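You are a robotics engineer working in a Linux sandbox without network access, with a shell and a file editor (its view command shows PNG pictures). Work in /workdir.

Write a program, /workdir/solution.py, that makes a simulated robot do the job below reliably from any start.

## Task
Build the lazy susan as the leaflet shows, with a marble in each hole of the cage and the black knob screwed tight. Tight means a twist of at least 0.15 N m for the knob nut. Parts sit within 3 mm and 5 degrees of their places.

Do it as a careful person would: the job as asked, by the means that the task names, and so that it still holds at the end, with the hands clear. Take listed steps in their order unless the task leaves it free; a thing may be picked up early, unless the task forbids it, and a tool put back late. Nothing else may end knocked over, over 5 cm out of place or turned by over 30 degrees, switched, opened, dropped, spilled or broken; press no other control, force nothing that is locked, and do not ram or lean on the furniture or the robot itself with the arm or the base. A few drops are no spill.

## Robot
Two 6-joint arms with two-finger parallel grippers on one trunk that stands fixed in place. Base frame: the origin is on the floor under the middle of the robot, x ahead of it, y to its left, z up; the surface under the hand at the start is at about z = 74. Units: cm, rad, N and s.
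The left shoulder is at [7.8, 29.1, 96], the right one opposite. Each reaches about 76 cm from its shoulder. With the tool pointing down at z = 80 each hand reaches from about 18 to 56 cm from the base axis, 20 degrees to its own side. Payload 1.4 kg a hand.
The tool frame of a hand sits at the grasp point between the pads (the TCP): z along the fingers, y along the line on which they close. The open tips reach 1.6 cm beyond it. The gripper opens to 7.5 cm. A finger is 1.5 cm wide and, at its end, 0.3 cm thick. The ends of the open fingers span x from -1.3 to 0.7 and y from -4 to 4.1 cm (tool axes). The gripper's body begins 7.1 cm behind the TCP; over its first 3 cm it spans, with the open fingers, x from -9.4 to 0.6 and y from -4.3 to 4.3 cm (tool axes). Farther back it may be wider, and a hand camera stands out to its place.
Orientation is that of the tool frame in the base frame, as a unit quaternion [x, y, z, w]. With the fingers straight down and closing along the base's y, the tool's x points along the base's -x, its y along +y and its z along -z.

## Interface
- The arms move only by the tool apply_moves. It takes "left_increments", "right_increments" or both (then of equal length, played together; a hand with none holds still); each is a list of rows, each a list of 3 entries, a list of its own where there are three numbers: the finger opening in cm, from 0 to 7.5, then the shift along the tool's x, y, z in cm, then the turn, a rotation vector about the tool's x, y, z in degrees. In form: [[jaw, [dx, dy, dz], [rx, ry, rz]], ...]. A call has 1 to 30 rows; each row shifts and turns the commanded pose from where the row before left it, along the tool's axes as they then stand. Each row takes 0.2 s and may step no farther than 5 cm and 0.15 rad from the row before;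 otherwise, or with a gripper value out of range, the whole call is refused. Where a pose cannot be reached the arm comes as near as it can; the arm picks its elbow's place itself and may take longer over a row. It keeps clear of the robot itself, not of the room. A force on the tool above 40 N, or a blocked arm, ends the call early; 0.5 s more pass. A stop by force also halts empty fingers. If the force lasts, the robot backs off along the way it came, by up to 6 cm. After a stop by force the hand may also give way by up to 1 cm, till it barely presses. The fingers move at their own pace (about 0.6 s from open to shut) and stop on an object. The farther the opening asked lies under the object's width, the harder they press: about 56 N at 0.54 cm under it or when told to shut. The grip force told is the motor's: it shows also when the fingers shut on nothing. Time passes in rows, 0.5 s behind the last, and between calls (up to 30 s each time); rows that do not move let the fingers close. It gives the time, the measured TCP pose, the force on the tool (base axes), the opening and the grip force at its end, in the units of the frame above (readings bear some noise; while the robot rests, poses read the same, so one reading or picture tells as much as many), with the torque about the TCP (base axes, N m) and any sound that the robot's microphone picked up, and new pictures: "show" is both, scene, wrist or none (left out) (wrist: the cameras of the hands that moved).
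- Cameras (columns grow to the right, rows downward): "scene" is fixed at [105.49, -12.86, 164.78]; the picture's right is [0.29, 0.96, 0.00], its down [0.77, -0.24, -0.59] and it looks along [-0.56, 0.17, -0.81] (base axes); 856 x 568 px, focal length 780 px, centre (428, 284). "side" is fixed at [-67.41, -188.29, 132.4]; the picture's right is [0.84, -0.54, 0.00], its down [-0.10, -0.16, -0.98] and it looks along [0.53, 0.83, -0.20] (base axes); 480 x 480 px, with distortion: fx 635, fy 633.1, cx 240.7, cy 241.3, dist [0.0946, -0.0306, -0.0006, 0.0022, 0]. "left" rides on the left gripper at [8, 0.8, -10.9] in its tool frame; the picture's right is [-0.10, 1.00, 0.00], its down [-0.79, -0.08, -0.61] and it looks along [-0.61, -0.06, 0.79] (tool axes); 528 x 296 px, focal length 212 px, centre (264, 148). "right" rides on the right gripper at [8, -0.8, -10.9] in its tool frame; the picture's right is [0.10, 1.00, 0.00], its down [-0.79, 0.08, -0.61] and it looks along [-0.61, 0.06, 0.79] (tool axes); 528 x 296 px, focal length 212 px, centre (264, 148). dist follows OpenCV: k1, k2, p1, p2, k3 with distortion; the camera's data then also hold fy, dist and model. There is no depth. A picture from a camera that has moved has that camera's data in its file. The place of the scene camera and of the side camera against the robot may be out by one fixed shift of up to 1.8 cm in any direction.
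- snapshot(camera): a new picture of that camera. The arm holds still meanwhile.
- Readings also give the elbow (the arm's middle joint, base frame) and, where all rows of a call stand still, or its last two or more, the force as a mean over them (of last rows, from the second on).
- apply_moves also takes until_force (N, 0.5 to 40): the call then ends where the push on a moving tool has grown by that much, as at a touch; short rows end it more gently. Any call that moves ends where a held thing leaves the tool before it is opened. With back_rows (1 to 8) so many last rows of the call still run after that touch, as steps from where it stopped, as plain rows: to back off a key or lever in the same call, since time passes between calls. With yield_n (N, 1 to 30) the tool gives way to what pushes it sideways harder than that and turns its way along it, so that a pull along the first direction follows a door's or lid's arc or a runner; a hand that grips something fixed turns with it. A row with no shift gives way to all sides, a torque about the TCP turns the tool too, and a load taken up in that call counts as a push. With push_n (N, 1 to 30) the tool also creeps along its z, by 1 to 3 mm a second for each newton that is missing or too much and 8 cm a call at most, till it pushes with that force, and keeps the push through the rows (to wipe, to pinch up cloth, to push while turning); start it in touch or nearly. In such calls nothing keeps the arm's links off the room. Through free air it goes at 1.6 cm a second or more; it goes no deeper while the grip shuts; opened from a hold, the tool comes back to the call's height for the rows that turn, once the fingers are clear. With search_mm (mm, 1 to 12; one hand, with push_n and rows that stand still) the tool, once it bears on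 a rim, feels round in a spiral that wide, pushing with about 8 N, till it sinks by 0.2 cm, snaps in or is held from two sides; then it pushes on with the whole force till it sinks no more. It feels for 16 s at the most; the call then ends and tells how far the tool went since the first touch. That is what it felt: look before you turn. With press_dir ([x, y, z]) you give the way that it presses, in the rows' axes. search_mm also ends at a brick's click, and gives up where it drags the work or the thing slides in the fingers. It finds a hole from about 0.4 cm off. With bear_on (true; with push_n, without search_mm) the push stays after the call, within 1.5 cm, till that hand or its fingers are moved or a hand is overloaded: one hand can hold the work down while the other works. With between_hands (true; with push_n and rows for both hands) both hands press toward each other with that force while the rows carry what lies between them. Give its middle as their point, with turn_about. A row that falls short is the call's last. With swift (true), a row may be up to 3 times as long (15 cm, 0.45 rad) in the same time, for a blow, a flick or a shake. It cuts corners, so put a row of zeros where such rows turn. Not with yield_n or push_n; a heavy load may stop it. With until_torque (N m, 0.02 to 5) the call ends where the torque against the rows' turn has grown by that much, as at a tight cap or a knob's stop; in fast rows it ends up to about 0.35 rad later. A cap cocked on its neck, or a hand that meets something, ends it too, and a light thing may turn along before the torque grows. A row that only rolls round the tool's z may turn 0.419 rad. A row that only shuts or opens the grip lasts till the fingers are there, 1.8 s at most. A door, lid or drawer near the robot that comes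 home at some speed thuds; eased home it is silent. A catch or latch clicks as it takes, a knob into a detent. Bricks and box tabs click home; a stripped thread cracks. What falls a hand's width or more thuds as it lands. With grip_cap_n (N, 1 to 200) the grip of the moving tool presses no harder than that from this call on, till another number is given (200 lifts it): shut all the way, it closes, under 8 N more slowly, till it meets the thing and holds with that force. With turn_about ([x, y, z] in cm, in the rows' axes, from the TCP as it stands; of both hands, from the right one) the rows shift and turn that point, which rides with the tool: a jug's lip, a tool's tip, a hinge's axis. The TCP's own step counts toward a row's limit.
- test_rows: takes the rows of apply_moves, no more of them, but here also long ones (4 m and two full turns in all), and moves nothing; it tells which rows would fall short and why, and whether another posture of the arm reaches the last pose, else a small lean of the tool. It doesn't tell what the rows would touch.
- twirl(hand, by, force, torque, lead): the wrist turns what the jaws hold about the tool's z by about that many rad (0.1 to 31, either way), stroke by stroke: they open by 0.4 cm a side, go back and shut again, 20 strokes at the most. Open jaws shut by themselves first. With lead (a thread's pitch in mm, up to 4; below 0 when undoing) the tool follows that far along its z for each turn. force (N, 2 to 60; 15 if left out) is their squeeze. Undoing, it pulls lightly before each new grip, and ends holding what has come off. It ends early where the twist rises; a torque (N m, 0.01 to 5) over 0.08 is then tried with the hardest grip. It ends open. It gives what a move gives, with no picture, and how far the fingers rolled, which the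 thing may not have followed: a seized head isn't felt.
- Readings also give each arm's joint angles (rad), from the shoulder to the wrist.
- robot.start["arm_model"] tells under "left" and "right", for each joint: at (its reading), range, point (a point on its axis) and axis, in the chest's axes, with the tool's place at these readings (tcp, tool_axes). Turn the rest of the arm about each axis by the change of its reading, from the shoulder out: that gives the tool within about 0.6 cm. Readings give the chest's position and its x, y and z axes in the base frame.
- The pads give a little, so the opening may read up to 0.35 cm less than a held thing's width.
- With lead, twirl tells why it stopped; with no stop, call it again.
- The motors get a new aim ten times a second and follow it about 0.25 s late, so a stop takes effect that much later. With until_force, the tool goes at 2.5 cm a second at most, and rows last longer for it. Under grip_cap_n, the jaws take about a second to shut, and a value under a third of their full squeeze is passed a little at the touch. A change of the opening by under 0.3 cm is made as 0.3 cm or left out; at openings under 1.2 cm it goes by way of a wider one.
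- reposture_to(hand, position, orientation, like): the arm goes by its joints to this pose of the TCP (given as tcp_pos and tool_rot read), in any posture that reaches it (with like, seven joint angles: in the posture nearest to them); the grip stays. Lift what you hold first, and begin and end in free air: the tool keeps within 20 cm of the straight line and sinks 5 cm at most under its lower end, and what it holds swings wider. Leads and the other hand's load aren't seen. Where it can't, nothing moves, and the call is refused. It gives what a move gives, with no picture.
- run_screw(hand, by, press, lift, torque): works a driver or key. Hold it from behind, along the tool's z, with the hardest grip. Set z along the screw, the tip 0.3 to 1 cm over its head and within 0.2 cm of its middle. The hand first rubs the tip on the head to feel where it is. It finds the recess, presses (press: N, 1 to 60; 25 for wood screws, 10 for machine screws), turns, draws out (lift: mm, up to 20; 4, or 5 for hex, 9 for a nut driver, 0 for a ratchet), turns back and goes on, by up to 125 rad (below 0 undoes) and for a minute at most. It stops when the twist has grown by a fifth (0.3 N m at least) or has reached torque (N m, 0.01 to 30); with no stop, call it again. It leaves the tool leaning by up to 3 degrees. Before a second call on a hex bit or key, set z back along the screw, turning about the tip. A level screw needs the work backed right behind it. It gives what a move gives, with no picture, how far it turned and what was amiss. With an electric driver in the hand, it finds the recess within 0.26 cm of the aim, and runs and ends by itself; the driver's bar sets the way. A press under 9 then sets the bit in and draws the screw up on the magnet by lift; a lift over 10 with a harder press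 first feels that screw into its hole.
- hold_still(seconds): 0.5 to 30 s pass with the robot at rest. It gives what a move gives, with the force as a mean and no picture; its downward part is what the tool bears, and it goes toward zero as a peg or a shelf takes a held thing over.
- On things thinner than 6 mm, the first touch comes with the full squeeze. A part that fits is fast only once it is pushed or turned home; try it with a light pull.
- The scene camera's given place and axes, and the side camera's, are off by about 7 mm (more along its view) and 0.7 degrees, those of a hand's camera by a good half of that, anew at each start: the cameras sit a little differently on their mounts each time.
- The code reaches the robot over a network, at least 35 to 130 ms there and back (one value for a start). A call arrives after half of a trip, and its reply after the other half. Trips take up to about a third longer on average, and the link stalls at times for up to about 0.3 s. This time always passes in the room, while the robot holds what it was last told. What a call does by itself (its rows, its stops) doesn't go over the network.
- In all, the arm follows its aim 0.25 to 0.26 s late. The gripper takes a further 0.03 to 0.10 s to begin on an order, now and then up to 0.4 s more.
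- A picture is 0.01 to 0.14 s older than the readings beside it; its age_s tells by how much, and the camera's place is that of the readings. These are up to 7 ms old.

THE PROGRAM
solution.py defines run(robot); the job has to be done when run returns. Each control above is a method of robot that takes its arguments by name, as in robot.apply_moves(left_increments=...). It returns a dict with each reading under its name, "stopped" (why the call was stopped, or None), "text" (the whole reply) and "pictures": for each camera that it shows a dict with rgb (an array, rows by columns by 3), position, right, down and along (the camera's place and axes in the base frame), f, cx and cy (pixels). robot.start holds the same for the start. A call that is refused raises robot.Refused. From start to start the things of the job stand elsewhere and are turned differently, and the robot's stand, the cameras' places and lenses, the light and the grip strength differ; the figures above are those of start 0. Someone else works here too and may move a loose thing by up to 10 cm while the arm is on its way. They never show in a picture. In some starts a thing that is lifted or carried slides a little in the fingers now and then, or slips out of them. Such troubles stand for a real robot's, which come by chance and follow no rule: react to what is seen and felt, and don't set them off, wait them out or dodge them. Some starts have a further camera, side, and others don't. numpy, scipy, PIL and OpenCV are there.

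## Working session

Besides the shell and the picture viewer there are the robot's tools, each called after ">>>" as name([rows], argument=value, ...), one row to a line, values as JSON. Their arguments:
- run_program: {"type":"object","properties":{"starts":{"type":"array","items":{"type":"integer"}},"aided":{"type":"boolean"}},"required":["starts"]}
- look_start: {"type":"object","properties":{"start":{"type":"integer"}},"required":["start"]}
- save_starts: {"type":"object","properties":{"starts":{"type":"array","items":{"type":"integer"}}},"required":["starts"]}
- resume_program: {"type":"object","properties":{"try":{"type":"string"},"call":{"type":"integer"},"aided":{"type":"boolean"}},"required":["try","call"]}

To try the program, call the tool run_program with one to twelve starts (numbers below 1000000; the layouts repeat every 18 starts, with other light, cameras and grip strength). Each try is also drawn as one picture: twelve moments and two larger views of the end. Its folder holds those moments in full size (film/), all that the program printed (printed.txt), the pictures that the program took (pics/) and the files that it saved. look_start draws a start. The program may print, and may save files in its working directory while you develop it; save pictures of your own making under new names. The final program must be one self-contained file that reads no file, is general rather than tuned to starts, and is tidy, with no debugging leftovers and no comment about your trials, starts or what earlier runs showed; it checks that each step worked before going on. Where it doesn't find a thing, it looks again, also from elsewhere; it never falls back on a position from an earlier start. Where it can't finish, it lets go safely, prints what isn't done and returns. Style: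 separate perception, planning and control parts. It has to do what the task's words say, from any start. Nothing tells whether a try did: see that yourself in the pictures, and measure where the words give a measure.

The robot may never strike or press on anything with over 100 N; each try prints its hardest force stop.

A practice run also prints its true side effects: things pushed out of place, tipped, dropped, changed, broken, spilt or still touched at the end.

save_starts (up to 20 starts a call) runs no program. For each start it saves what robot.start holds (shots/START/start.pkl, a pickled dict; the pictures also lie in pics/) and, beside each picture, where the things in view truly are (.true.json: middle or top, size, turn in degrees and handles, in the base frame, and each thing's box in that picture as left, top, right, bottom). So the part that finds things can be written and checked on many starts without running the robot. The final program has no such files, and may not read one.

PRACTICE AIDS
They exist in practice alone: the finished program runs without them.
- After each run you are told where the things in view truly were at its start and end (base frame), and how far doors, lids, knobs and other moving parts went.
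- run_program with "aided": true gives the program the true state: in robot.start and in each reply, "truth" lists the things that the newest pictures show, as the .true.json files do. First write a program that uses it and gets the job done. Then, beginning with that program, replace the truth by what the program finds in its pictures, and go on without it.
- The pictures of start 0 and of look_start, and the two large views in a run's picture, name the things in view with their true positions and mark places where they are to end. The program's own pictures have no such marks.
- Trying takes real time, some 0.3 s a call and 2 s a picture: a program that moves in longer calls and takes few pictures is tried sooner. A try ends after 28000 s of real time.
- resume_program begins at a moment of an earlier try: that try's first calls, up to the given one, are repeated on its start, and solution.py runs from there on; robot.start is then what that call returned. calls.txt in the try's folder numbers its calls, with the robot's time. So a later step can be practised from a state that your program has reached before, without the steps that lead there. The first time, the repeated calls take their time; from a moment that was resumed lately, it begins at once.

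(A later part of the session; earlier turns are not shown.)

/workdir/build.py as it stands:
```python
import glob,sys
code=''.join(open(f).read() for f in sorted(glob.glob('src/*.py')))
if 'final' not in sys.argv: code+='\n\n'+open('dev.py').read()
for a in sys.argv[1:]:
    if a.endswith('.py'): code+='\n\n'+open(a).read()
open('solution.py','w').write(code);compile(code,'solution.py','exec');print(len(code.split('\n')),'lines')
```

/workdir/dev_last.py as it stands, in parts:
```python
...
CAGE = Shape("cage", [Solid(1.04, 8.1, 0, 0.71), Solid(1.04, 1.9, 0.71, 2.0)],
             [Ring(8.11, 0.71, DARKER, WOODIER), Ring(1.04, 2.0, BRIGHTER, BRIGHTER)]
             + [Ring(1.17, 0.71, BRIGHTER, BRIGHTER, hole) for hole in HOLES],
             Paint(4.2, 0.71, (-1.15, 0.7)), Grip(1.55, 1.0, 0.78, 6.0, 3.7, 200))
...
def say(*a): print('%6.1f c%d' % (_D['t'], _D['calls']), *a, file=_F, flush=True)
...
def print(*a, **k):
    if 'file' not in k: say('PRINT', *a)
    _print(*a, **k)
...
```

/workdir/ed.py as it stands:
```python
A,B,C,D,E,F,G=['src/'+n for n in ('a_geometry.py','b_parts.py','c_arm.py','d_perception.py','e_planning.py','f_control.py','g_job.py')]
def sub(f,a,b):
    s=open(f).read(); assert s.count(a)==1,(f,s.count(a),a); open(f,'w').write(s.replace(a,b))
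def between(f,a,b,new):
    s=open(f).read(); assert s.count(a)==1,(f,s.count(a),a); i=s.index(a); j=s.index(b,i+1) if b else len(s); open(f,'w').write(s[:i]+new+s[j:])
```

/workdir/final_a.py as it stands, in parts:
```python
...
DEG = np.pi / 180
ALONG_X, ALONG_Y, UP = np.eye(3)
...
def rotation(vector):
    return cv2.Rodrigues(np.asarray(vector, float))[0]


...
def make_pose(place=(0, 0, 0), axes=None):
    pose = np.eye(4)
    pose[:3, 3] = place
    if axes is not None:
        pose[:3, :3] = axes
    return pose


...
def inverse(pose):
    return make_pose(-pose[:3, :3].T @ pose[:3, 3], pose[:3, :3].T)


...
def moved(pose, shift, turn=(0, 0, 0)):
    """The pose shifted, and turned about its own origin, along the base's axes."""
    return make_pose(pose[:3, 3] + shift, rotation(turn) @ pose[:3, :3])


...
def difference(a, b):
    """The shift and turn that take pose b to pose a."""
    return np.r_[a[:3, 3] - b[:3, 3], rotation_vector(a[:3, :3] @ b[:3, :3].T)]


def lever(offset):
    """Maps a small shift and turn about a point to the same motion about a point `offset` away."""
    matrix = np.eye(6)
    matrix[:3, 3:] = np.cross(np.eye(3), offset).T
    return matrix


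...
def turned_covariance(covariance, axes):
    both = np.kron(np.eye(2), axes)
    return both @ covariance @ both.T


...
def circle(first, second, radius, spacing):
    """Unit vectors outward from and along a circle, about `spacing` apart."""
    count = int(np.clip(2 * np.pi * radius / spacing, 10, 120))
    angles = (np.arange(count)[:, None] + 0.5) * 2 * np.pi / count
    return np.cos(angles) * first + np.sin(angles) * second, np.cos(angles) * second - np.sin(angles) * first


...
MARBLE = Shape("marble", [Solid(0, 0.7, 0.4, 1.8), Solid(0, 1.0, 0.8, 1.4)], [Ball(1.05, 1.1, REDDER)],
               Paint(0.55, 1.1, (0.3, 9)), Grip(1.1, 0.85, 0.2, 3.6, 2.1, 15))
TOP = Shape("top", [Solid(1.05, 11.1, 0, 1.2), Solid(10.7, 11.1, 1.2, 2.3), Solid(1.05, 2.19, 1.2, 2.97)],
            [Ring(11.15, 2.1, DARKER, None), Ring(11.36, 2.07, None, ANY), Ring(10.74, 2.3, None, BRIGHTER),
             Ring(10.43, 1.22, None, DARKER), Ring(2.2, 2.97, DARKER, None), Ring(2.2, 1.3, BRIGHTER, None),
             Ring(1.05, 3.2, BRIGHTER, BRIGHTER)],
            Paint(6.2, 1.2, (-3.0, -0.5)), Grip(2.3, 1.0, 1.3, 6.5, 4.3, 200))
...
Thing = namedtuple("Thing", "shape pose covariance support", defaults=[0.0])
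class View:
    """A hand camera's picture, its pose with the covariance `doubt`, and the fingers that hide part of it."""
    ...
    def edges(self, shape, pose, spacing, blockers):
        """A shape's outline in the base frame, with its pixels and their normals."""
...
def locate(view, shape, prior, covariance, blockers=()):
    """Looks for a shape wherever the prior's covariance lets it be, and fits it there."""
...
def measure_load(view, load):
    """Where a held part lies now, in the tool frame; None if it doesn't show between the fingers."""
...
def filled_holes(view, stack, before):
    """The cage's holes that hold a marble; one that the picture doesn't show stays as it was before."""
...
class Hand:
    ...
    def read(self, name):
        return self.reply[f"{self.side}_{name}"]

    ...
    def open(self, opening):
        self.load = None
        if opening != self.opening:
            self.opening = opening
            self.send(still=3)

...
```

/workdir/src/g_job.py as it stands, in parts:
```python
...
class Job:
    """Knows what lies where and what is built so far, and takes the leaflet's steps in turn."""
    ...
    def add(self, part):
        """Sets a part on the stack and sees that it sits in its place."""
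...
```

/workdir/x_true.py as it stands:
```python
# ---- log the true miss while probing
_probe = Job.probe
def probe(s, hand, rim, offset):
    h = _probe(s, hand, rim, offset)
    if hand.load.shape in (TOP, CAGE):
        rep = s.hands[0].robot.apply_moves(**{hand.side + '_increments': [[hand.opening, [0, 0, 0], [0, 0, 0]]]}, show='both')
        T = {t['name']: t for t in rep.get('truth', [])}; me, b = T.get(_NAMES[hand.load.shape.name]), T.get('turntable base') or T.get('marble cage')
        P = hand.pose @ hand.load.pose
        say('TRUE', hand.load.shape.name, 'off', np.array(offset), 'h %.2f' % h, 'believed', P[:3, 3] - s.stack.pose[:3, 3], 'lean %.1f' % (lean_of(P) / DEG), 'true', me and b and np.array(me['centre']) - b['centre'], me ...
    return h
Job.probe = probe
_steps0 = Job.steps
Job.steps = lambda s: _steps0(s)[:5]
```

```bash
cd /workdir && cat dev.py | cut -c1-260; ls runs/034_start4028 | head -30; ls runs/034_start4028/*.pkl 2>/dev/null | tail -5; sed -n 428,440p runs/034_start4028/calls.txt | cut -c1-150
```

```text
# ---- development hooks
import pickle, sys, time, traceback
np.set_printoptions(precision=2, suppress=True, linewidth=220)
_NAMES = {'base': 'turntable base', 'stack': 'turntable base', 'bush': 'bush', 'cage': 'marble cage', 'marble': 'marble', 'top': 'turntable top', 'washer': 'thick washer', 'knob': 'knob nut'}
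_D = dict(views=[], fits=[], truth=[], t=0, calls=0, depth=0, job=None)
_F = open('say.txt', 'w')
def say(*a): print('%6.1f c%d' % (_D['t'], _D['calls']), *a, file=_F, flush=True)
def _caller(skip=('send', 'nudge', 'follow', 'w', '_caller', 'apply_moves', '<lambda>', '<genexpr>', '<listcomp>'), n=3):
    return '<'.join([f.name for f in traceback.extract_stack()[::-1] if f.name not in skip][:n])
def _truth(shape, pose, T=None):
    ts = [t for t in (T or _D['truth']) if t['name'] == _NAMES.get(shape.name)]
    if not ts: return ''
    h = 9.6 if shape.name == 'stack' else shape.height
    c = apply(pose, [0, 0, h / 2]); t = min(ts, key=lambda t: np.linalg.norm(c - t['centre']))
    return 'err %s tilt %s/%.1f' % (c - t['centre'], t['tilt'], lean_of(pose) / DEG)
class _Robot:
    def __init__(s, r): s.r = r; s.start = r.start; s.Refused = r.Refused
    def apply_moves(s, **kw):
        rep = s.r.apply_moves(**kw); side = 'left' if 'left_increments' in kw else 'right'; rows = kw[side + '_increments']
        _D['t'] = rep['time_s']; _D['calls'] += 1
        if rep.get('pictures') and 'truth' in rep: _D['truth'] = rep['truth']
        h = [h for h in _D['job'].hands if h.side == side][0]; old = h.reply; h.reply = rep
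        extra = [l for l in rep['text'].split('\n') if not l.startswith(('left_', 'right_', 'chest', 'time', 'right j', 'left j', 'truth', 'taken'))]
        P = h.pose
        say(' .', side[0], _caller(), 'n', len(rows), 'p', P[:3, 3], 'yt %.0f %.0f' % (yaw_of(P) / DEG, np.arccos(-P[2, 2]) / DEG), 'lag', difference(h.reading, h.aim)[:3], 'F', np.array(rep[side + '_ft_force']), 'Tz', rep[side + '_torque'][2], 'w', rep[side +
        extra = [l for l in extra if not l.startswith('stops so far')]
        if extra: say('EXTRA', ' | '.join(extra)[:400])
        h.reply = old
        return rep
_look = Hand.look
def look(s, *a, **k):
    v = _look(s, *a, **k); p = s.reply['pictures'][s.side]; v.index = len(_D['views'])
    _D['views'].append(dict(jpg=cv2.imencode('.png', p['rgb'])[1], f=p['f'], cx=p['cx'], cy=p['cy'], camera=v.camera, doubt=v.doubt, tool=v.tool, opening=v.opening, side=s.side, truth=s.reply.get('truth'), tag=_caller(('look', '_caller')), t=_D['t'], call=_D['
    say('LOOK', v.index, s.side, _D['views'][-1]['tag']); return v
Hand.look = look
def _plain(x):
    if isinstance(x, Toppled): return ('P', x.name, TOPPLED[BUSH if x.name == 'bush' else KNOB].index(x))
    if isinstance(x, Shape): return ('S', x.name, [tuple(s) for s in x.solids], [(type(f).__name__, tuple(f)) for f in x.features], x.paint and tuple(x.paint), x.silhouette)
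    if isinstance(x, Thing): return ('T', _plain(x.shape), *x[1:])
    if isinstance(x, (list, tuple)): return [_plain(y) for y in x]
    return None if callable(x) else x
def _wrap(name):
    f = globals()[name]
    def w(view, *a, **k):
        _D['depth'] += 1; t0 = time.process_time()
        try: r = f(view, *a, **k)
        finally: _D['depth'] -= 1
        if (_D['depth'] == 0 or name == 'scan') and not _D.get('quiet'):
            _D['fits'].append((view.index, name, _plain(a), {q: _plain(x) for q, x in k.items()}, _plain(r)))
            sh = a[0] if isinstance(a[0], Shape) else a[0].shape
            if not r and name != 'scan': say('FIT', view.index, name, sh.name, 'NONE')
            for x in (r if isinstance(r, list) else [r] if r else []):
                P = view.tool @ x.pose if name == 'measure_load' else x.pose
                say('FIT', view.index, name, sh.name + ('~%.0f' % (heading(P[:3, 0]) / DEG) if isinstance(sh, Toppled) and sh.tops[0][0] else '~~' if isinstance(sh, Toppled) else ''), P[:3, 3], 'sup %.2f' % x.support, 'sd', np.sqrt(np.diag(x.covariance))[:3], 
        return r
    globals()[name] = w
for _n in ('recognise', 'scan', 'find_again', 'measure_load'): _wrap(_n)
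_init = Job.__init__
def _jinit(s, r): _init(s, r); _D['job'] = s
Job.__init__ = _jinit
_print = print
def print(*a, **k):
    if 'file' not in k: say('PRINT', *a)
    _print(*a, **k)
_run = run
def run(robot):
    t0 = time.time()
    try: _run(_Robot(robot))
    except Exception: say(traceback.format_exc()); _print(traceback.format_exc()[-600:])
    finally:
        say('END real %.0f cpu %.0f views %d' % (time.time() - t0, time.process_time(), len(_D['views'])))
        for h in _D['job'].hands: say('ERRORS', h.side, h.model.errors[:10] / DEG, h.model.errors[10:13], h.model.errors[13:16] / DEG, h.model.errors[16:19], h.model.errors[19:] / DEG, h.model.origin, difference(h.model.mount, h.given_mount)[:3])
        pickle.dump(dict(views=_D['views'], fits=_D['fits']), open('log.pkl', 'wb'))
_fs = find_stance
def find_stance(views, part, place):
    t0 = time.process_time(); _D['depth'] += 1; _D['quiet'] = True
    try: r = _fs(views, part, place)
    finally: _D['depth'] -= 1; _D['quiet'] = False
    _D['fits'].append((-1, 'stance', [v.index for v in views], dict(part=part.name, place=place), _plain(r)))
    ts = [t for v in views for t in _D['views'][v.index]['truth'] or [] if t['name'] == _NAMES[part.name]]
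    say('STANCE', [v.index for v in views], part.name, 'at', place, 'NONE' if not r else '%d %s hd %.0f lean %.0f sup %.2f' % (stances(part).index(r.shape), r.pose[:3, 3], heading(r.pose[:3, 0]) / DEG, lean_of(r.pose) / DEG, r.support), ts and 'true %s tilt %s
    return r
calls.txt
film
film.png
log.pkl
pics
printed.txt
say.txt
solution.py
runs/034_start4028/log.pkl
428 700.3 s apply_moves
429 701.3 s apply_moves
430 702.3 s apply_moves
431 703.3 s apply_moves
432 704.3 s apply_moves
433 705.3 s apply_moves
434 706.3 s apply_moves
435 707.1 s apply_moves
436 708.3 s apply_moves
437 709.3 s apply_moves
438 710.3 s apply_moves
439 711.3 s apply_moves
440 712.3 s apply_moves
```

```bash
cd /workdir && ls runs/034_start4028/pics | tail -32 | tr '\n' ' '; cat > t_slide.py <<'EOF'
import pickle, glob, sys, numpy as np, cv2
src=open('final_a.py').read(); exec(src)
L=pickle.load(open('runs/034_start4028/log.pkl','rb'))
v=L['views'][86]
f=[x for x in L['fits'] if x[0]==86 and x[1]=='measure_load'][0]
pose=f[4][2]
np.set_printoptions(precision=2,suppress=True)
load=Thing(TOP,pose,None)
ims=[]
for fn in sorted(glob.glob('runs/034_start4028/pics/*left*.png'))[-11:]:
    rgb=cv2.imread(fn)[...,::-1]
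    view=View(dict(rgb=rgb,f=v['f'],cx=v['cx'],cy=v['cy']),v['camera'],v['doubt'],v['tool'],4.24)
    r=measure_load(view,load)
    print(fn[-16:], r and (round(r.support,2), difference(r.pose,pose)[:3], difference(r.pose,pose)[3:]/DEG))
    if r:
        o,px,n=view.edges(TOP,view.tool@r.pose,3,[])
        im=rgb[...,::-1].copy()
        for p in px: cv2.circle(im,tuple(np.int32(np.round(p))),1,(0,255,0),-1)
        ims.append(im)
cv2.imwrite('v/slide.png',np.vstack([np.hstack(ims[k:k+2]) for k in (0,2,4)]))
EOF
python t_slide.py
```

```text
503_left.json 503_left.png 503_scene.json 503_scene.png 520_left.json 520_left.png 520_scene.json 520_scene.png 538_left.json 538_left.png 538_scene.json 538_scene.png 553_left.json 553_left.png 553_scene.json 553_scene.png 566_left.json 566_left.png 566_scene.json 566_scene.png 582_left.json 582_left.png 582_scene.json 582_scene.png 587_left.json 587_left.png 599_left.json 599_left.png 611_left.json 611_left.png 631_left.json 631_left.png ics/485_left.png (np.float64(0.54), array([ 0.26,  0.02, -0.37]), array([-0.28,  4.94,  0.04]))
ics/503_left.png None
ics/520_left.png None
ics/538_left.png None
ics/553_left.png None
ics/566_left.png (np.float64(0.45), array([-0.16, -0.02,  0.03]), array([ 0.18,  1.65, -0.01]))
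ics/582_left.png (np.float64(0.5), array([-0.12, -0.03,  0.15]), array([0.02, 3.69, 0.03]))
ics/587_left.png None
ics/599_left.png None
ics/611_left.png (np.float64(0.55), array([-0.16, -0.04,  0.19]), array([ 0.32,  2.79, -0.02]))
ics/631_left.png NoneTraceback (most recent call last):
  File "/workdir/t_slide.py", line 20, in <module>
    cv2.imwrite('v/slide.png',np.vstack([np.hstack(ims[k:k+2]) for k in (0,2,4)]))
                                         ~~~~~~~~~^^^^^^^^^^^^
    return _nx.concatenate(arrs, 1, dtype=dtype, casting=casting)
           ~~~~~~~~~~~~~~~^^^^^^^^^^^^^^^^^^^^^^^^^^^^^^^^^^^^^^^
ValueError: need at least one array to concatenate
```

```bash
cd /workdir && ls runs/034_start4028/pics | grep 'left.png' | tail -14 | tr '\n' ' '; cat > t_slide.py <<'EOF'
import pickle, glob, sys, time, numpy as np, cv2
src=open('final_a.py').read(); exec(src)
L=pickle.load(open('runs/034_start4028/log.pkl','rb'))
v=L['views'][86]
f=[x for x in L['fits'] if x[0]==86 and x[1]=='measure_load'][0]
pose=f[4][2]
np.set_printoptions(precision=2,suppress=True)
ims=[]
for fn in sorted(glob.glob('runs/034_start4028/pics/*left*.png'))[-12:-4]:
    rgb=cv2.imread(fn)[...,::-1]
    view=View(dict(rgb=rgb,f=v['f'],cx=v['cx'],cy=v['cy']),v['camera'],v['doubt'],v['tool'],4.24)
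    rs=[]
    for a in range(-20,21,5):
        p=make_pose([0,0,0.8],rotation([0,a*DEG,0]))@make_pose([0,0,-0.8])@pose
        r=measure_load(view,Thing(TOP,p,None))
        rs.append(r)
    print(fn[-16:], [r and round(float(r.support),2) for r in rs])
    r=max(filter(None,rs),key=lambda r:r.support,default=None)
    im=rgb[...,::-1].copy()
    if r:
        print('    ',difference(r.pose,pose)[:3], difference(r.pose,pose)[3:]/DEG)
        o,px,n=view.edges(TOP,view.tool@r.pose,3,[])
        for p in px: cv2.circle(im,tuple(np.int32(np.round(p))),1,(0,255,0),-1)
    ims.append(im)
cv2.imwrite('v/slide.png',np.vstack([np.hstack(ims[k:k+2]) for k in (0,2,4)]))
EOF
python t_slide.py
```

```text
447_left.png 449_left.png 460_left.png 485_left.png 503_left.png 520_left.png 538_left.png 553_left.png 566_left.png 582_left.png 587_left.png 599_left.png 611_left.png 631_left.png ics/460_left.png [None, None, 0.5, 0.69, 0.95, 0.95, 0.66, None, None]
     [-0.   -0.    0.01] [-0.    0.08 -0.01]
ics/485_left.png [None, None, None, None, 0.54, 0.95, 0.95, 0.95, None]
     [ 0.37  0.02 -0.1 ] [-0.46  9.49  0.1 ]
ics/503_left.png [None, None, None, None, None, 0.67, 0.96, 0.96, None]
     [ 0.38  0.02 -0.11] [-0.48  9.69  0.11]
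ics/520_left.png [None, None, None, None, None, 0.67, 0.96, 0.95, None]
     [ 0.38  0.02 -0.11] [-0.48  9.65  0.1 ]
ics/538_left.png [None, None, None, None, None, 0.66, 0.96, 0.96, None]
     [ 0.38  0.02 -0.11] [-0.47  9.7   0.11]
ics/553_left.png [None, None, None, None, None, 0.67, 0.96, 0.95, None]
     [ 0.38  0.02 -0.12] [-0.46  9.67  0.1 ]
ics/566_left.png [None, None, None, None, 0.45, 0.69, 0.97, 0.97, None]
     [ 0.37  0.02 -0.11] [-0.44  9.73  0.1 ]
ics/582_left.png [None, None, None, None, 0.5, 0.66, 0.96, 0.96, 0.47]
     [ 0.37  0.02 -0.11] [-0.43  9.71  0.1 ]
```

View /workdir/v/slide.png

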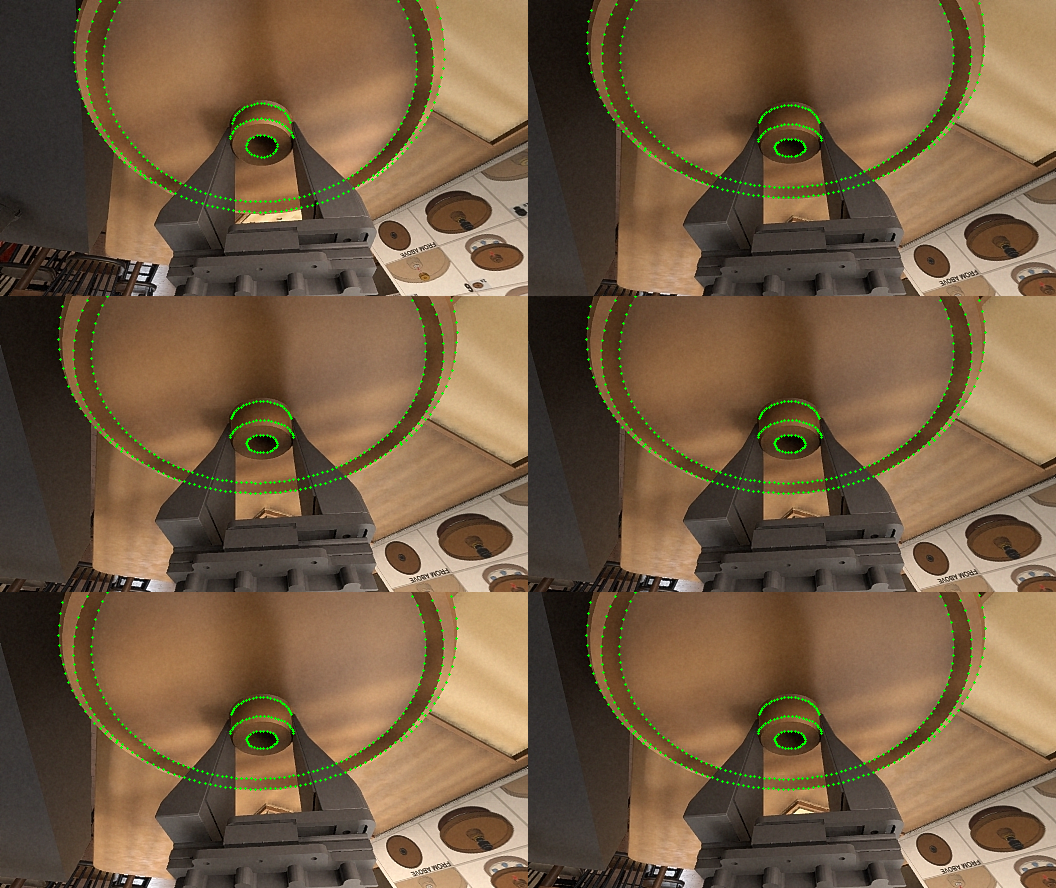

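```bash
cd /workdir && python - <<'EOF'
from ed import *
between(D, 'def measure_load(view, load):', 'def filled_holes(', '''def measure_load(view, load):
    """Where a held part lies now, in the tool frame; None if it doesn't show between the fingers."""
    pads = make_pose([0, 0, 0.8])
    ahead, pivot = (0.1, 0.1) if load.shape is MARBLE else (0.3, 2.5)

    def fit_near(swing, slack):
        pose = moved(pads, 0, swing * DEG * ALONG_Y) @ inverse(pads) @ load.pose
        outward = lever((pose - pads)[:3, 3])
        in_grip = np.diag(np.square([ahead * slack, 0.05, 0.3 * slack, 0.7 * DEG, pivot * slack * DEG, 0.7 * DEG]))
        covariance = turned_covariance(outward @ in_grip @ outward.T, view.tool[:3, :3])
        return locate(view, load.shape, view.tool @ pose, covariance)

    # A fit that supposes more sliding, or a wide part swung between the pads, has to be the better borne out.
    guesses = [(0, 0.3, 0.0), (0, 1, 0.08)] + [(0, 3, 0.16)] * (load.shape is not MARBLE)
    guesses += [(swing, 1, 0.16) for swing in (-18, -12, -6, 6, 12, 18) if load.shape.radius > 2]
    fits = [(fit_near(swing, slack), handicap) for swing, slack, handicap in guesses]
    fit = max(fits, key=lambda pair: pair[0].support - pair[1])[0]
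    return fit._replace(pose=inverse(view.tool) @ fit.pose) if fit.support > 0.45 else None


''')
EOF
python build.py final && cp solution.py cand.py && ls runs/*/log.pkl | wc -l && ls runs/*/log.pkl | sed 's/_.*//' | uniq -c | tr '\n' ' ' && cat > t_ml.py <<'EOF'
import pickle, glob, sys, time, numpy as np, cv2
from multiprocessing import Pool
old={}; exec(open('final_a.py').read(), old)
new={}; exec(open('cand.py').read(), new)
np.set_printoptions(precision=2,suppress=True)
def one(fn):
    L=pickle.load(open(fn,'rb')); out=[]
    for f in L['fits']:
        if f[1]!='measure_load' or f[2][0][1][0]!='S': continue
        v=L['views'][f[0]]; name=f[2][0][1][1]; pose=f[2][0][2]
        if name=='marble': continue
        rgb=cv2.imdecode(v['jpg'],1)
        res=[]
        for M in (old,new):
            view=M['View'](dict(rgb=rgb,f=v['f'],cx=v['cx'],cy=v['cy']),v['camera'],v['doubt'],v['tool'],v['opening'])
            r=M['measure_load'](view,M['Thing'](M[name.upper()],pose,None))
            res.append(r and (r.support, M['difference'](r.pose,pose), M['lean_of'](v['tool']@r.pose)/M['DEG']))
        N={'bush': 'bush', 'cage': 'marble cage', 'top': 'turntable top', 'washer': 'thick washer', 'knob': 'knob nut'}
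        t=[t['tilt'] for t in v['truth'] or [] if t['name']==N[name]]
        out.append((fn[5:20],f[0],name,res,t))
    return out
if __name__=='__main__':
    fs=[f for f in sorted(glob.glob('runs/*/log.pkl')) if int(f[5:8])>=18]
    R=sum(Pool(4).map(one,fs),[])
    pickle.dump(R,open('ml.pkl','wb'))
    from collections import Counter
    print(Counter(r[2] for r in R))
    for fn,i,name,(a,b),t in R:
        same=(a is None and b is None) or (a and b and abs(a[1]-b[1]).max()<1e-3)
        if not same or not a or a[0]<0.6 or abs(a[1][4])>0.08 or (t and a and abs(t[0]-a[2])>3):
            print(fn,i,name,'same' if same else 'DIFF',[x and '%.2f sw %.1f lean %.1f'%(x[0],x[1][4]*57.3,x[2]) for x in (a,b)],t)
EOF
nproc; timeout 560 python t_ml.py
```

```text
1921 lines
139
      1 runs/002       3 runs/003       1 runs/004       1 runs/006       1 runs/007       1 runs/008       1 runs/009       1 runs/010       1 runs/011       1 runs/012       1 runs/013       1 runs/014       1 runs/015       1 runs/016       1 runs/017       4 runs/018       8 runs/021      10 runs/022       8 runs/023      10 runs/024       6 runs/025      12 runs/026      12 runs/027      12 runs/028      10 runs/029      12 runs/030      12 runs/031       4 runs/034       2 runs/035 2
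Counter({'bush': 96, 'cage': 91, 'top': 78, 'washer': 62, 'knob': 60})
027_start2028/l 54 cage same ['0.88 sw 5.2 lean 4.4', '0.88 sw 5.2 lean 4.4'] []
028_start3028/l 47 bush same ['0.86 sw 5.5 lean 4.6', '0.86 sw 5.5 lean 4.6'] []
031_start3011/l 65 bush same ['0.85 sw -0.2 lean 0.8', '0.85 sw -0.2 lean 0.8'] [179]
031_start3013/l 66 bush same ['0.81 sw -0.3 lean 1.3', '0.81 sw -0.3 lean 1.3'] [179]
034_start4017/l 57 cage same ['0.90 sw 4.9 lean 1.8', '0.90 sw 4.9 lean 1.8'] [2]
034_start4017/l 58 cage same ['0.76 sw 4.9 lean 2.5', '0.76 sw 4.9 lean 2.5'] [3]
034_start4028/l 87 top DIFF [None, '0.95 sw 9.5 lean 9.8'] [10]
034_start4028/l 88 top DIFF [None, '0.96 sw 9.0 lean 9.1'] [9]
034_start4028/l 89 top DIFF ['0.55 sw 2.8 lean 2.8', '0.95 sw 7.9 lean 7.9'] [8]
035_start4028/l 56 bush same ['0.67 sw 1.9 lean 0.5', '0.67 sw 1.9 lean 0.5'] [4]
```

```bash
cd /workdir && cat x_true.py > x_skew.py && cat >> x_skew.py <<'EOF'
_line_up = Job.line_up
_done = set()
def line_up(s, hand):
    _line_up(s, hand)
    sh = hand.load.shape
    if sh in (TOP, CAGE) and sh.name not in _done:
        _done.add(sh.name)
        sign = 1 if int(abs(s.hands[0].robot.start['right_tcp_pos'][0]) * 100) % 2 else -1
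        a = sign * (10 if sh is TOP else -10)
        pads = make_pose([0, 0, 0.8])
        hand.load = hand.load._replace(pose=moved(pads, 0, a * DEG * ALONG_Y) @ inverse(pads) @ hand.load.pose)
        say('SKEW', sh.name, a)
Job.line_up = line_up
EOF
python build.py x_skew.py
```

```text
2033 lines
```

>>> run_program(starts=[4028,4031,4015,4020], aided=true)

```text
start 4028: the program ran to its end; ended at 758 s after 482 calls; force stops 0; side effects: none; picture: runs/036_start4028/film.png
truly, at the start (base frame, cm): turntable base middle [54.3, -11.7, 78.8], turned -1.0 degrees; bush middle [65.5, -47.0, 77.3], turned -90.0 degrees; marble cage middle [62.0, -35.0, 75.6], turned -90.0 degrees; marble middle [39.4, -28.2, 75.1], turned -153.0 degrees; marble middle [48.7, -28.9, 76.2], turned 113.0 degrees; marble middle [32.5, -38.9, 75.1], turned -158.0 degrees; marble middle [39.6, -33.0, 75.1], turned 42.0 degrees; marble middle [48.2, -34.0, 76.2], turned -144.0 degrees; marble middle [32.4, -43.8, 75.1], turned -68.0 degrees; turntable top middle [52.5, 13.8, 76.2], turned -87.0 degrees; thick washer middle [58.0, -47.0, 75.0], turned -90.0 degrees; knob nut middle [47.4, -44.9, 76.6], turned -88.0 degrees; yellow t-shirt middle [51.7, -68.7, 76.3], its own corners (two of the hem, then the upper outer ends) [[53.7, -77.5, 74.2], [59.6, -70.5, 75.5], [60.5, -63.1, 75.1], [41.6, -72.1, 74.1]], the middle of its top edge [55.0, -57.9, 75.4], 24% lying open; turntable tray middle [52.5, 13.8, 74.7], turned -87.0 degrees; marble tray middle [56.5, -38.5, 75.0], turned -90.0 degrees
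truly, at the end (base frame, cm): turntable base middle [28.7, -2.6, 78.8], turned -7.0 degrees; bush middle [28.6, -2.6, 78.8], turned -26.0 degrees; marble cage middle [28.7, -2.6, 77.0], turned -36.0 degrees; marble middle [23.0, -5.0, 77.1], turned 141.0 degrees; marble middle [34.5, -0.1, 77.1], turned -129.0 degrees; marble middle [23.8, 1.1, 77.1], turned -82.0 degrees; marble middle [33.7, -6.3, 77.1], turned 10.0 degrees; marble middle [29.3, 3.7, 77.1], turned -88.0 degrees; marble middle [28.1, -8.8, 77.1], turned -30.0 degrees; turntable top middle [28.6, -2.7, 79.8], turned -128.0 degrees; thick washer middle [58.0, -47.0, 75.0], turned -90.0 degrees; knob nut middle [47.4, -44.9, 76.6], turned -88.0 degrees; marble tray middle [56.5, -38.5, 75.0], turned -90.0 degrees; turntable tray middle [52.5, 13.8, 74.7], turned -87.0 degrees
The lazy susan is built.

start 4031: the program ran to its end; ended at 833 s after 529 calls; force stops 0; side effects: none; picture: runs/036_start4031/film.png
truly, at the start (base frame, cm): turntable base middle [49.8, -3.1, 78.8], turned 39.0 degrees; bush middle [65.5, -42.0, 77.3], turned -90.0 degrees; marble cage middle [62.0, -30.0, 75.6], turned -90.0 degrees; marble middle [50.5, -25.0, 75.9], turned 180.0 degrees; marble middle [50.5, -29.8, 75.9], turned 180.0 degrees; marble middle [50.3, -37.9, 75.7], turned -91.0 degrees; marble middle [45.7, -25.0, 75.9], turned 180.0 degrees; marble middle [45.7, -29.8, 75.9], turned 180.0 degrees; marble middle [45.9, -41.4, 75.7], turned -11.0 degrees; turntable top middle [54.6, 27.4, 76.2], turned -81.0 degrees; thick washer middle [58.0, -42.0, 75.0], turned -90.0 degrees; knob nut middle [39.8, -36.9, 76.0], turned 120.0 degrees; yellow t-shirt middle [51.7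, -63.7, 76.3], its own corners (two of the hem, then the upper outer ends) [[53.7, -72.5, 74.2], [59.6, -65.5, 75.5], [60.5, -58.1, 75.1], [41.6, -67.1, 74.1]], the middle of its top edge [55.0, -52.9, 75.4], 24% lying open; marble tray middle [56.5, -33.5, 75.0], turned -90.0 degrees; turntable tray middle [54.6, 27.4, 74.7], turned -81.0 degrees
truly, at the end (base frame, cm): turntable base middle [32.7, 1.2, 78.8], turned 41.0 degrees; bush middle [32.7, 1.2, 78.7], turned -22.0 degrees; marble cage middle [32.7, 1.2, 77.0], turned -41.0 degrees; marble middle [28.1, 5.3, 77.1], turned -139.0 degrees; marble middle [37.4, -2.8, 77.1], turned -137.0 degrees; marble middle [31.6, -4.8, 77.1], turned -34.0 degrees; marble middle [33.8, 7.3, 77.1], turned -175.0 degrees; marble middle [38.7, 3.3, 77.1], turned -101.0 degrees; marble middle [26.8, -0.9, 77.1], turned 35.0 degrees; turntable top middle [32.8, 1.2, 79.8], turned -124.0 degrees; thick washer middle [58.0, -42.0, 75.0], turned -90.0 degrees; knob nut middle [39.8, -36.9, 76.0], turned 120.0 degrees; turntable tray middle [54.6, 27.4, 74.7], turned -81.0 degrees; marble tray middle [56.5, -33.5, 75.0], turned -90.0 degrees; yellow t-shirt middle [51.7, -63.7, 76.3], its own corners (two of the hem, then the upper outer ends) [[53.7, -72.5, 74.2], [59.6, -65.5, 75.5], [60.5, -58.1, 75.1], [41.6, -67.1, 74.1]], the middle of its top edge [55.0, -52.9, 75.4], 24% lying open
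The lazy susan is built.

start 4015: the program ran to its end; ended at 803 s after 510 calls; force stops 0; side effects: none; picture: runs/036_start4015/film.png
truly, at the start (base frame, cm): turntable base middle [57.0, -15.5, 78.8], turned -13.0 degrees; bush middle [65.5, -52.0, 77.3], turned -90.0 degrees; marble cage middle [62.0, -40.0, 75.6], turned -90.0 degrees; marble middle [46.5, -34.7, 76.2], turned 140.0 degrees; marble middle [50.5, -39.8, 75.9], turned 180.0 degrees; marble middle [26.8, -47.5, 75.1], turned -53.0 degrees; marble middle [39.6, -31.2, 75.1], turned 158.0 degrees; marble middle [27.0, -34.2, 75.1], turned 49.0 degrees; marble middle [45.6, -46.5, 76.2], turned 98.0 degrees; turntable top middle [54.4, 12.7, 76.2], turned -94.0 degrees; thick washer middle [58.0, -52.0, 75.0], turned -90.0 degrees; knob nut middle [41.5, -57.1, 76.0], turned 119.0 degrees; turntable tray middle [54.4, 12.7, 74.7], turned -94.0 degrees; marble tray middle [56.5, -43.5, 75.0], turned -90.0 degrees; yellow t-shirt middle [51.7, -73.7, 76.3], its own corners (two of the hem, then the upper outer ends) [[53.7, -82.5, 74.2], [59.6, -75.5, 75.5], [60.5, -68.1, 75.1], [41.6, -77.1, 74.1]], the middle of its top edge [55.0, -62.9, 75.4], 24% lying open
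truly, at the end (base frame, cm): turntable base middle [30.8, -5.3, 78.8], turned -13.0 degrees; bush middle [30.9, -5.2, 78.7], turned -27.0 degrees; marble cage middle [30.9, -5.2, 77.0], turned -33.0 degrees; marble middle [25.7, -1.8, 77.1], turned 157.0 degrees; marble middle [30.7, -11.3, 77.1], turned -159.0 degrees; marble middle [31.3, 1.1, 77.1], turned 40.0 degrees; marble middle [36.6, -2.4, 77.1], turned -141.0 degrees; marble middle [25.4, -7.9, 77.1], turned 96.0 degrees; marble middle [36.2, -8.6, 77.1], turned 157.0 degrees; turntable top middle [30.9, -5.3, 79.8], turned -130.0 degrees; thick washer middle [58.0, -52.0, 75.0], turned -90.0 degrees; knob nut middle [41.5, -57.1, 76.0], turned 119.0 degrees; marble tray middle [56.5, -43.5, 75.0], turned -90.0 degrees; turntable tray middle [54.4, 12.7, 74.7], turned -94.0 degrees
The lazy susan is built.

start 4020: the program ran to its end; ended at 728 s after 467 calls; force stops 0; side effects: none; picture: runs/036_start4020/film.png
truly, at the start (base frame, cm): turntable base middle [48.9, -0.5, 78.8], turned 87.0 degrees; bush middle [65.5, -37.0, 77.3], turned -90.0 degrees; marble cage middle [62.0, -25.0, 75.6], turned -90.0 degrees; marble middle [47.2, -18.4, 76.2], turned 60.0 degrees; marble middle [39.5, -24.5, 75.1], turned 52.0 degrees; marble middle [43.7, -33.7, 75.7], turned -77.0 degrees; marble middle [39.4, -16.9, 75.1], turned -1.0 degrees; marble middle [45.7, -24.8, 75.9], turned -180.0 degrees; marble middle [50.9, -38.8, 75.7], turned 109.0 degrees; turntable top middle [54.4, 31.2, 76.2], turned -94.0 degrees; thick washer middle [58.0, -37.0, 75.0], turned -90.0 degrees; knob nut middle [36.1, -42.3, 76.0], turned -118.0 degrees; yellow t-shirt middle [51.7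, -58.6, 76.3], its own corners (two of the hem, then the upper outer ends) [[53.7, -67.5, 74.2], [59.6, -60.5, 75.5], [60.5, -53.1, 75.1], [41.6, -62.1, 74.1]], the middle of its top edge [55.0, -47.9, 75.4], 24% lying open; turntable tray middle [54.4, 31.2, 74.7], turned -94.0 degrees; marble tray middle [56.5, -28.5, 75.0], turned -90.0 degrees
truly, at the end (base frame, cm): turntable base middle [30.0, -0.7, 78.8], turned 88.0 degrees; bush middle [30.1, -0.7, 78.7], turned -31.0 degrees; marble cage middle [30.1, -0.7, 77.0], turned -50.0 degrees; marble middle [26.0, 4.0, 77.1], turned 29.0 degrees; marble middle [36.3, 0.4, 77.1], turned 99.0 degrees; marble middle [28.0, -6.4, 77.1], turned -44.0 degrees; marble middle [32.3, 5.2, 77.1], turned 122.0 degrees; marble middle [34.0, -5.6, 77.1], turned -148.0 degrees; marble middle [24.1, -1.7, 77.1], turned -166.0 degrees; turntable top middle [30.1, -0.7, 79.8], turned -148.0 degrees; thick washer middle [58.0, -37.0, 75.0], turned -90.0 degrees; knob nut middle [36.1, -42.3, 76.0], turned -118.0 degrees; turntable tray middle [54.4, 31.2, 74.7], turned -94.0 degrees; marble tray middle [56.5, -28.5, 75.0], turned -90.0 degrees; yellow t-shirt middle [51.7, -58.6, 76.3], its own corners (two of the hem, then the upper outer ends) [[53.7, -67.5, 74.2], [59.6, -60.5, 75.5], [60.5, -53.1, 75.1], [41.6, -62.1, 74.1]], the middle of its top edge [55.0, -47.9, 75.4], 24% lying open
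The lazy susan is built.
```

```bash
cd /workdir && for d in runs/036_*; do echo $d; grep -h 'TRUE\|SKEW\|measure_load top\|measure_load cage' $d/say.txt | sed -E 's/ +/ /g; s/sd \[[^]]*\]//; s/stackerr.*//; s/err \[[^]]*\]//' | cut -c1-150; done
```

```text
runs/036_start4015
 387.8 c228 FIT 56 measure_load cage [30.09 -6.24 85.94] sup 0.88   tilt 1/0.8 moved [-0.04 0. 0.01] [-0.26 -0.22 0.15] 0.2s
 387.8 c228 SKEW cage -10
 401.9 c241 TRUE cage off [0. 0. 0.] h 7.63 believed [ 0.14 -0.04 7.63] lean 0.2 true [0.2 0. 3.9] 10 
 404.0 c243 FIT 57 measure_load cage [30.18 -6.09 81.98] sup 0.93   tilt 10/9.5 moved [ 0.28 -0. -0.11] [-0.05 9.85 -0.01] 0.2s
 416.1 c255 TRUE cage off [-0. -0. 0.] h 7.48 believed [ 0.03 -0.01 7.48] lean 0.6 true [0.2 0.1 3.7] 1 
 418.1 c257 FIT 58 measure_load cage [30.2 -5.93 81.86] sup 0.91   tilt 0/0.1 moved [-0.01 0.01 -0. ] [-0.02 -0.18 -0.17] 0.2s
 427.3 c266 TRUE cage off [0.18 0. 0. ] h 7.49 believed [0.3 0.04 7.49] lean 0.3 true [0.4 0.2 3.7] 0 
 429.3 c268 FIT 59 measure_load cage [30.62 -5.82 81.93] sup 0.88   tilt 0/0.4 moved [ 0. -0. 0.] [-0.03 0.06 -0.1 ] 0.2s
 438.4 c277 TRUE cage off [ 0.06 -0.17 0. ] h 6.62 believed [-0.04 -0.18 6.62] lean 0.6 true [ 0.1 -0.1 2.8] 1 
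 751.6 c466 FIT 91 measure_load top [30.35 -5.14 85.84] sup 0.92   tilt 1/0.6 moved [ 0.02 -0.01 -0.04] [ 0.02 -0.07 -0. ] 0.2s
 751.6 c466 SKEW top 10
 768.2 c481 TRUE top off [0. 0. 0.] h 7.44 believed [0.13 0. 7.44] lean 1.2 true [0.4 0. 4.5] 8 
 770.4 c483 FIT 92 measure_load top [30.62 -5.75 81.77] sup 0.93   tilt 8/8.4 moved [-0.32 0.02 0.12] [-0.32 -8.64 0.12] 0.2s
 781.5 c494 TRUE top off [-0. -0. 0.] h 6.61 believed [ 0.08 -0.02 6.61] lean 1.7 true [0.1 0.1 3.5] 2 
runs/036_start4020
 329.6 c188 FIT 53 measure_load cage [29.8 -1.07 85.65] sup 0.87   tilt 1/0.7 moved [ 0.12 0.02 -0.04] [ 1.34 -0.68 4.03] 0.2s
 329.6 c188 SKEW cage -10
 345.8 c204 TRUE cage off [0. 0. 0.] h 6.57 believed [ 0.08 -0. 6.57] lean 0.2 true [0. 0. 2.8] 10 
 352.5 c210 FIT 54 measure_load cage [29.76 -1.05 79.84] sup 0.81   tilt 7/5.9 moved [ 0.23 -0.02 -0.1 ] [0.68 7.11 0.85] 0.2s
 672.6 c416 FIT 86 measure_load top [30.21 -0.73 86.16] sup 0.89   tilt 1/0.9 moved [-0.02 -0.02 -0.01] [ 0.26 -0.05 -0.03] 0.2s
 672.6 c416 SKEW top 10
 689.2 c432 TRUE top off [0. 0. 0.] h 7.44 believed [0.15 0.03 7.44] lean 1.7 true [ 0.4 -0.1 4.4] 5 
 691.1 c434 FIT 87 measure_load top [30.09 -0.91 81.8 ] sup 0.90   tilt 5/5.6 moved [-0.23 0.02 0.03] [-0.44 -6.49 0.11] 0.2s
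 706.3 c450 TRUE top off [-0. -0. 0.] h 6.60 believed [0.06 0.04 6.6 ] lean 1.7 true [0.1 0. 3.5] 2 
runs/036_start4028
 372.7 c224 FIT 56 measure_load cage [30.56 -2.62 85.55] sup 0.95   tilt 1/0.3 moved [ 0.03 -0. 0.05] [ 0. -0.39 -0.07] 0.2s
 372.7 c224 SKEW cage 10
 390.8 c241 TRUE cage off [0. 0. 0.] h 7.58 believed [0.22 0.17 7.58] lean 0.2 true [0.3 0.5 3.9] 7 
 392.8 c243 FIT 57 measure_load cage [30.54 -2.56 82.05] sup 0.91   tilt 8/8.3 moved [-0.2 -0.01 0.13] [ 0.21 -7.66 -0.2 ] 0.2s
 407.6 c258 TRUE cage off [-0. -0. 0.] h 6.64 believed [-0.07 -0.1 6.64] lean 0.9 true [-0.1 -0.1 2.8] 1 
 718.4 c448 FIT 89 measure_load top [30.49 -2.55 86.01] sup 0.95   tilt 1/0.3 moved [-0.02 -0.01 -0. ] [ 0.02 -0.35 -0. ] 0.2s
 718.4 c448 SKEW top -10
 735.3 c464 TRUE top off [0. 0. 0.] h 6.49 believed [ 0.17 -0.14 6.49] lean 0.3 true [ 0.1 -0.1 3.4] 10 
runs/036_start4031
 340.6 c182 FIT 54 measure_load cage [29.96 1.06 86.12] sup 0.87   tilt 0/0.7 moved [-0.01 0.01 0.3 ] [ 0.92 -0.31 3.7 ] 0.2s
 340.6 c182 SKEW cage 10
 366.9 c206 TRUE cage off [0. 0. 0.] h 7.51 believed [0.14 0.13 7.51] lean 0.6 true [0.3 0.3 3.9] 7 
 369.1 c208 FIT 55 measure_load cage [30.37 1.62 81.86] sup 0.86   tilt 7/7.0 moved [-0.23 0.01 0.05] [ 0.02 -6.13 0.65] 0.2s
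 384.8 c223 TRUE cage off [-0. -0. 0.] h 7.34 believed [0.06 0.16 7.34] lean 0.3 true [0.3 0.1 3.7] 1 
 386.9 c225 FIT 56 measure_load cage [30.24 1.32 81.68] sup 0.88   tilt 1/0.4 moved [ 0.02 0. -0.01] [-0.03 0.61 0.12] 0.2s
 401.4 c239 TRUE cage off [0.18 0. 0. ] h 7.41 believed [0.19 0.06 7.41] lean 1.0 true [0.3 0.1 3.7] 1 
 403.5 c241 FIT 57 measure_load cage [30.41 1.32 81.68] sup 0.86   tilt 1/0.9 moved [0. 0. 0.01] [0.06 0.05 0.23] 0.2s
 416.9 c254 TRUE cage off [ 0.06 -0.17 0. ] h 7.42 believed [0.2 0.01 7.42] lean 0.9 true [0.3 0.1 3.7] 1 
 419.1 c256 FIT 58 measure_load cage [30.17 1.17 81.67] sup 0.89   tilt 1/0.9 moved [-0. 0. -0.01] [ 0.03 0.06 -0.04] 0.2s
 434.8 c271 TRUE cage off [-0.15 -0.11 0. ] h 6.55 believed [-0.22 -0.08 6.55] lean 0.8 true [ 0. -0.2 2.7] 1 
 774.5 c478 FIT 90 measure_load top [30.01 1.83 85.88] sup 0.89   tilt 0/0.2 moved [ 0.07 -0.01 0.06] [-0.09 0.01 -0. ] 0.2s
 774.5 c478 SKEW top -10
 794.3 c496 TRUE top off [0. 0. 0.] h 7.28 believed [-0.14 0.13 7.28] lean 2.6 true [-0.1 0.1 4.4] 5 
 796.4 c498 FIT 91 measure_load top [29.66 2.09 81.54] sup 0.94   tilt 4/3.9 moved [ 0.11 0.02 -0.01] [-0.47 2.29 -0.05] 0.2s
 810.9 c512 TRUE top off [-0. -0. 0.] h 6.51 believed [-0.06 -0.02 6.51] lean 1.4 true [0.1 0. 3.4] 1 
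```

```bash
cd /workdir && python build.py final && cp solution.py final_b.py && rm -rf src_036 && cp -r src src_036 && awk 'length>120' solution.py | wc -l; python -m pyflakes solution.py 2>&1 | head; diff final_a.py solution.py; grep -n 'truth\|pickle\|open(' solution.py | grep -v '\.open(\|def open'
```

```text
1921 lines
0
python3.13: No module named pyflakes
806,809c806,811
<     outward = lever(load.pose[:3, 3] - [0, 0, 0.8])
<     ahead, pivot, slacks = (0.1, 0.1, (0.3, 1)) if load.shape is MARBLE else (0.3, 2.5, (0.3, 1, 3))
<     fits = []
<     for slack in slacks:
---
>     pads = make_pose([0, 0, 0.8])
>     ahead, pivot = (0.1, 0.1) if load.shape is MARBLE else (0.3, 2.5)
> 
>     def fit_near(swing, slack):
>         pose = moved(pads, 0, swing * DEG * ALONG_Y) @ inverse(pads) @ load.pose
>         outward = lever((pose - pads)[:3, 3])
812,813c814,820
<         fits.append(locate(view, load.shape, view.tool @ load.pose, covariance))
<     fit = fits[np.argmax([fit.support - 0.08 * k for k, fit in enumerate(fits)])]
---
>         return locate(view, load.shape, view.tool @ pose, covariance)
> 
>     # A fit that supposes more sliding, or a wide part swung between the pads, has to be the better borne out.
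>     guesses = [(0, 0.3, 0.0), (0, 1, 0.08)] + [(0, 3, 0.16)] * (load.shape is not MARBLE)
>     guesses += [(swing, 1, 0.16) for swing in (-18, -12, -6, 6, 12, 18) if load.shape.radius > 2]
>     fits = [(fit_near(swing, slack), handicap) for swing, slack, handicap in guesses]
>     fit = max(fits, key=lambda pair: pair[0].support - pair[1])[0]
1583a1591,1594
>     def review_load(self, hand):
>         """Measures anew how a part lies in the fingers, since it may have slid in them."""
>         hand.load = measure_load(hand.look(), hand.load) or hand.load
> 
1705a1717,1718
>                 if part.radius > 2:
>                     self.review_load(hand)
1718c1731
<             hand.load = measure_load(hand.look(), hand.load) or hand.load
---
>             self.review_load(hand)
```

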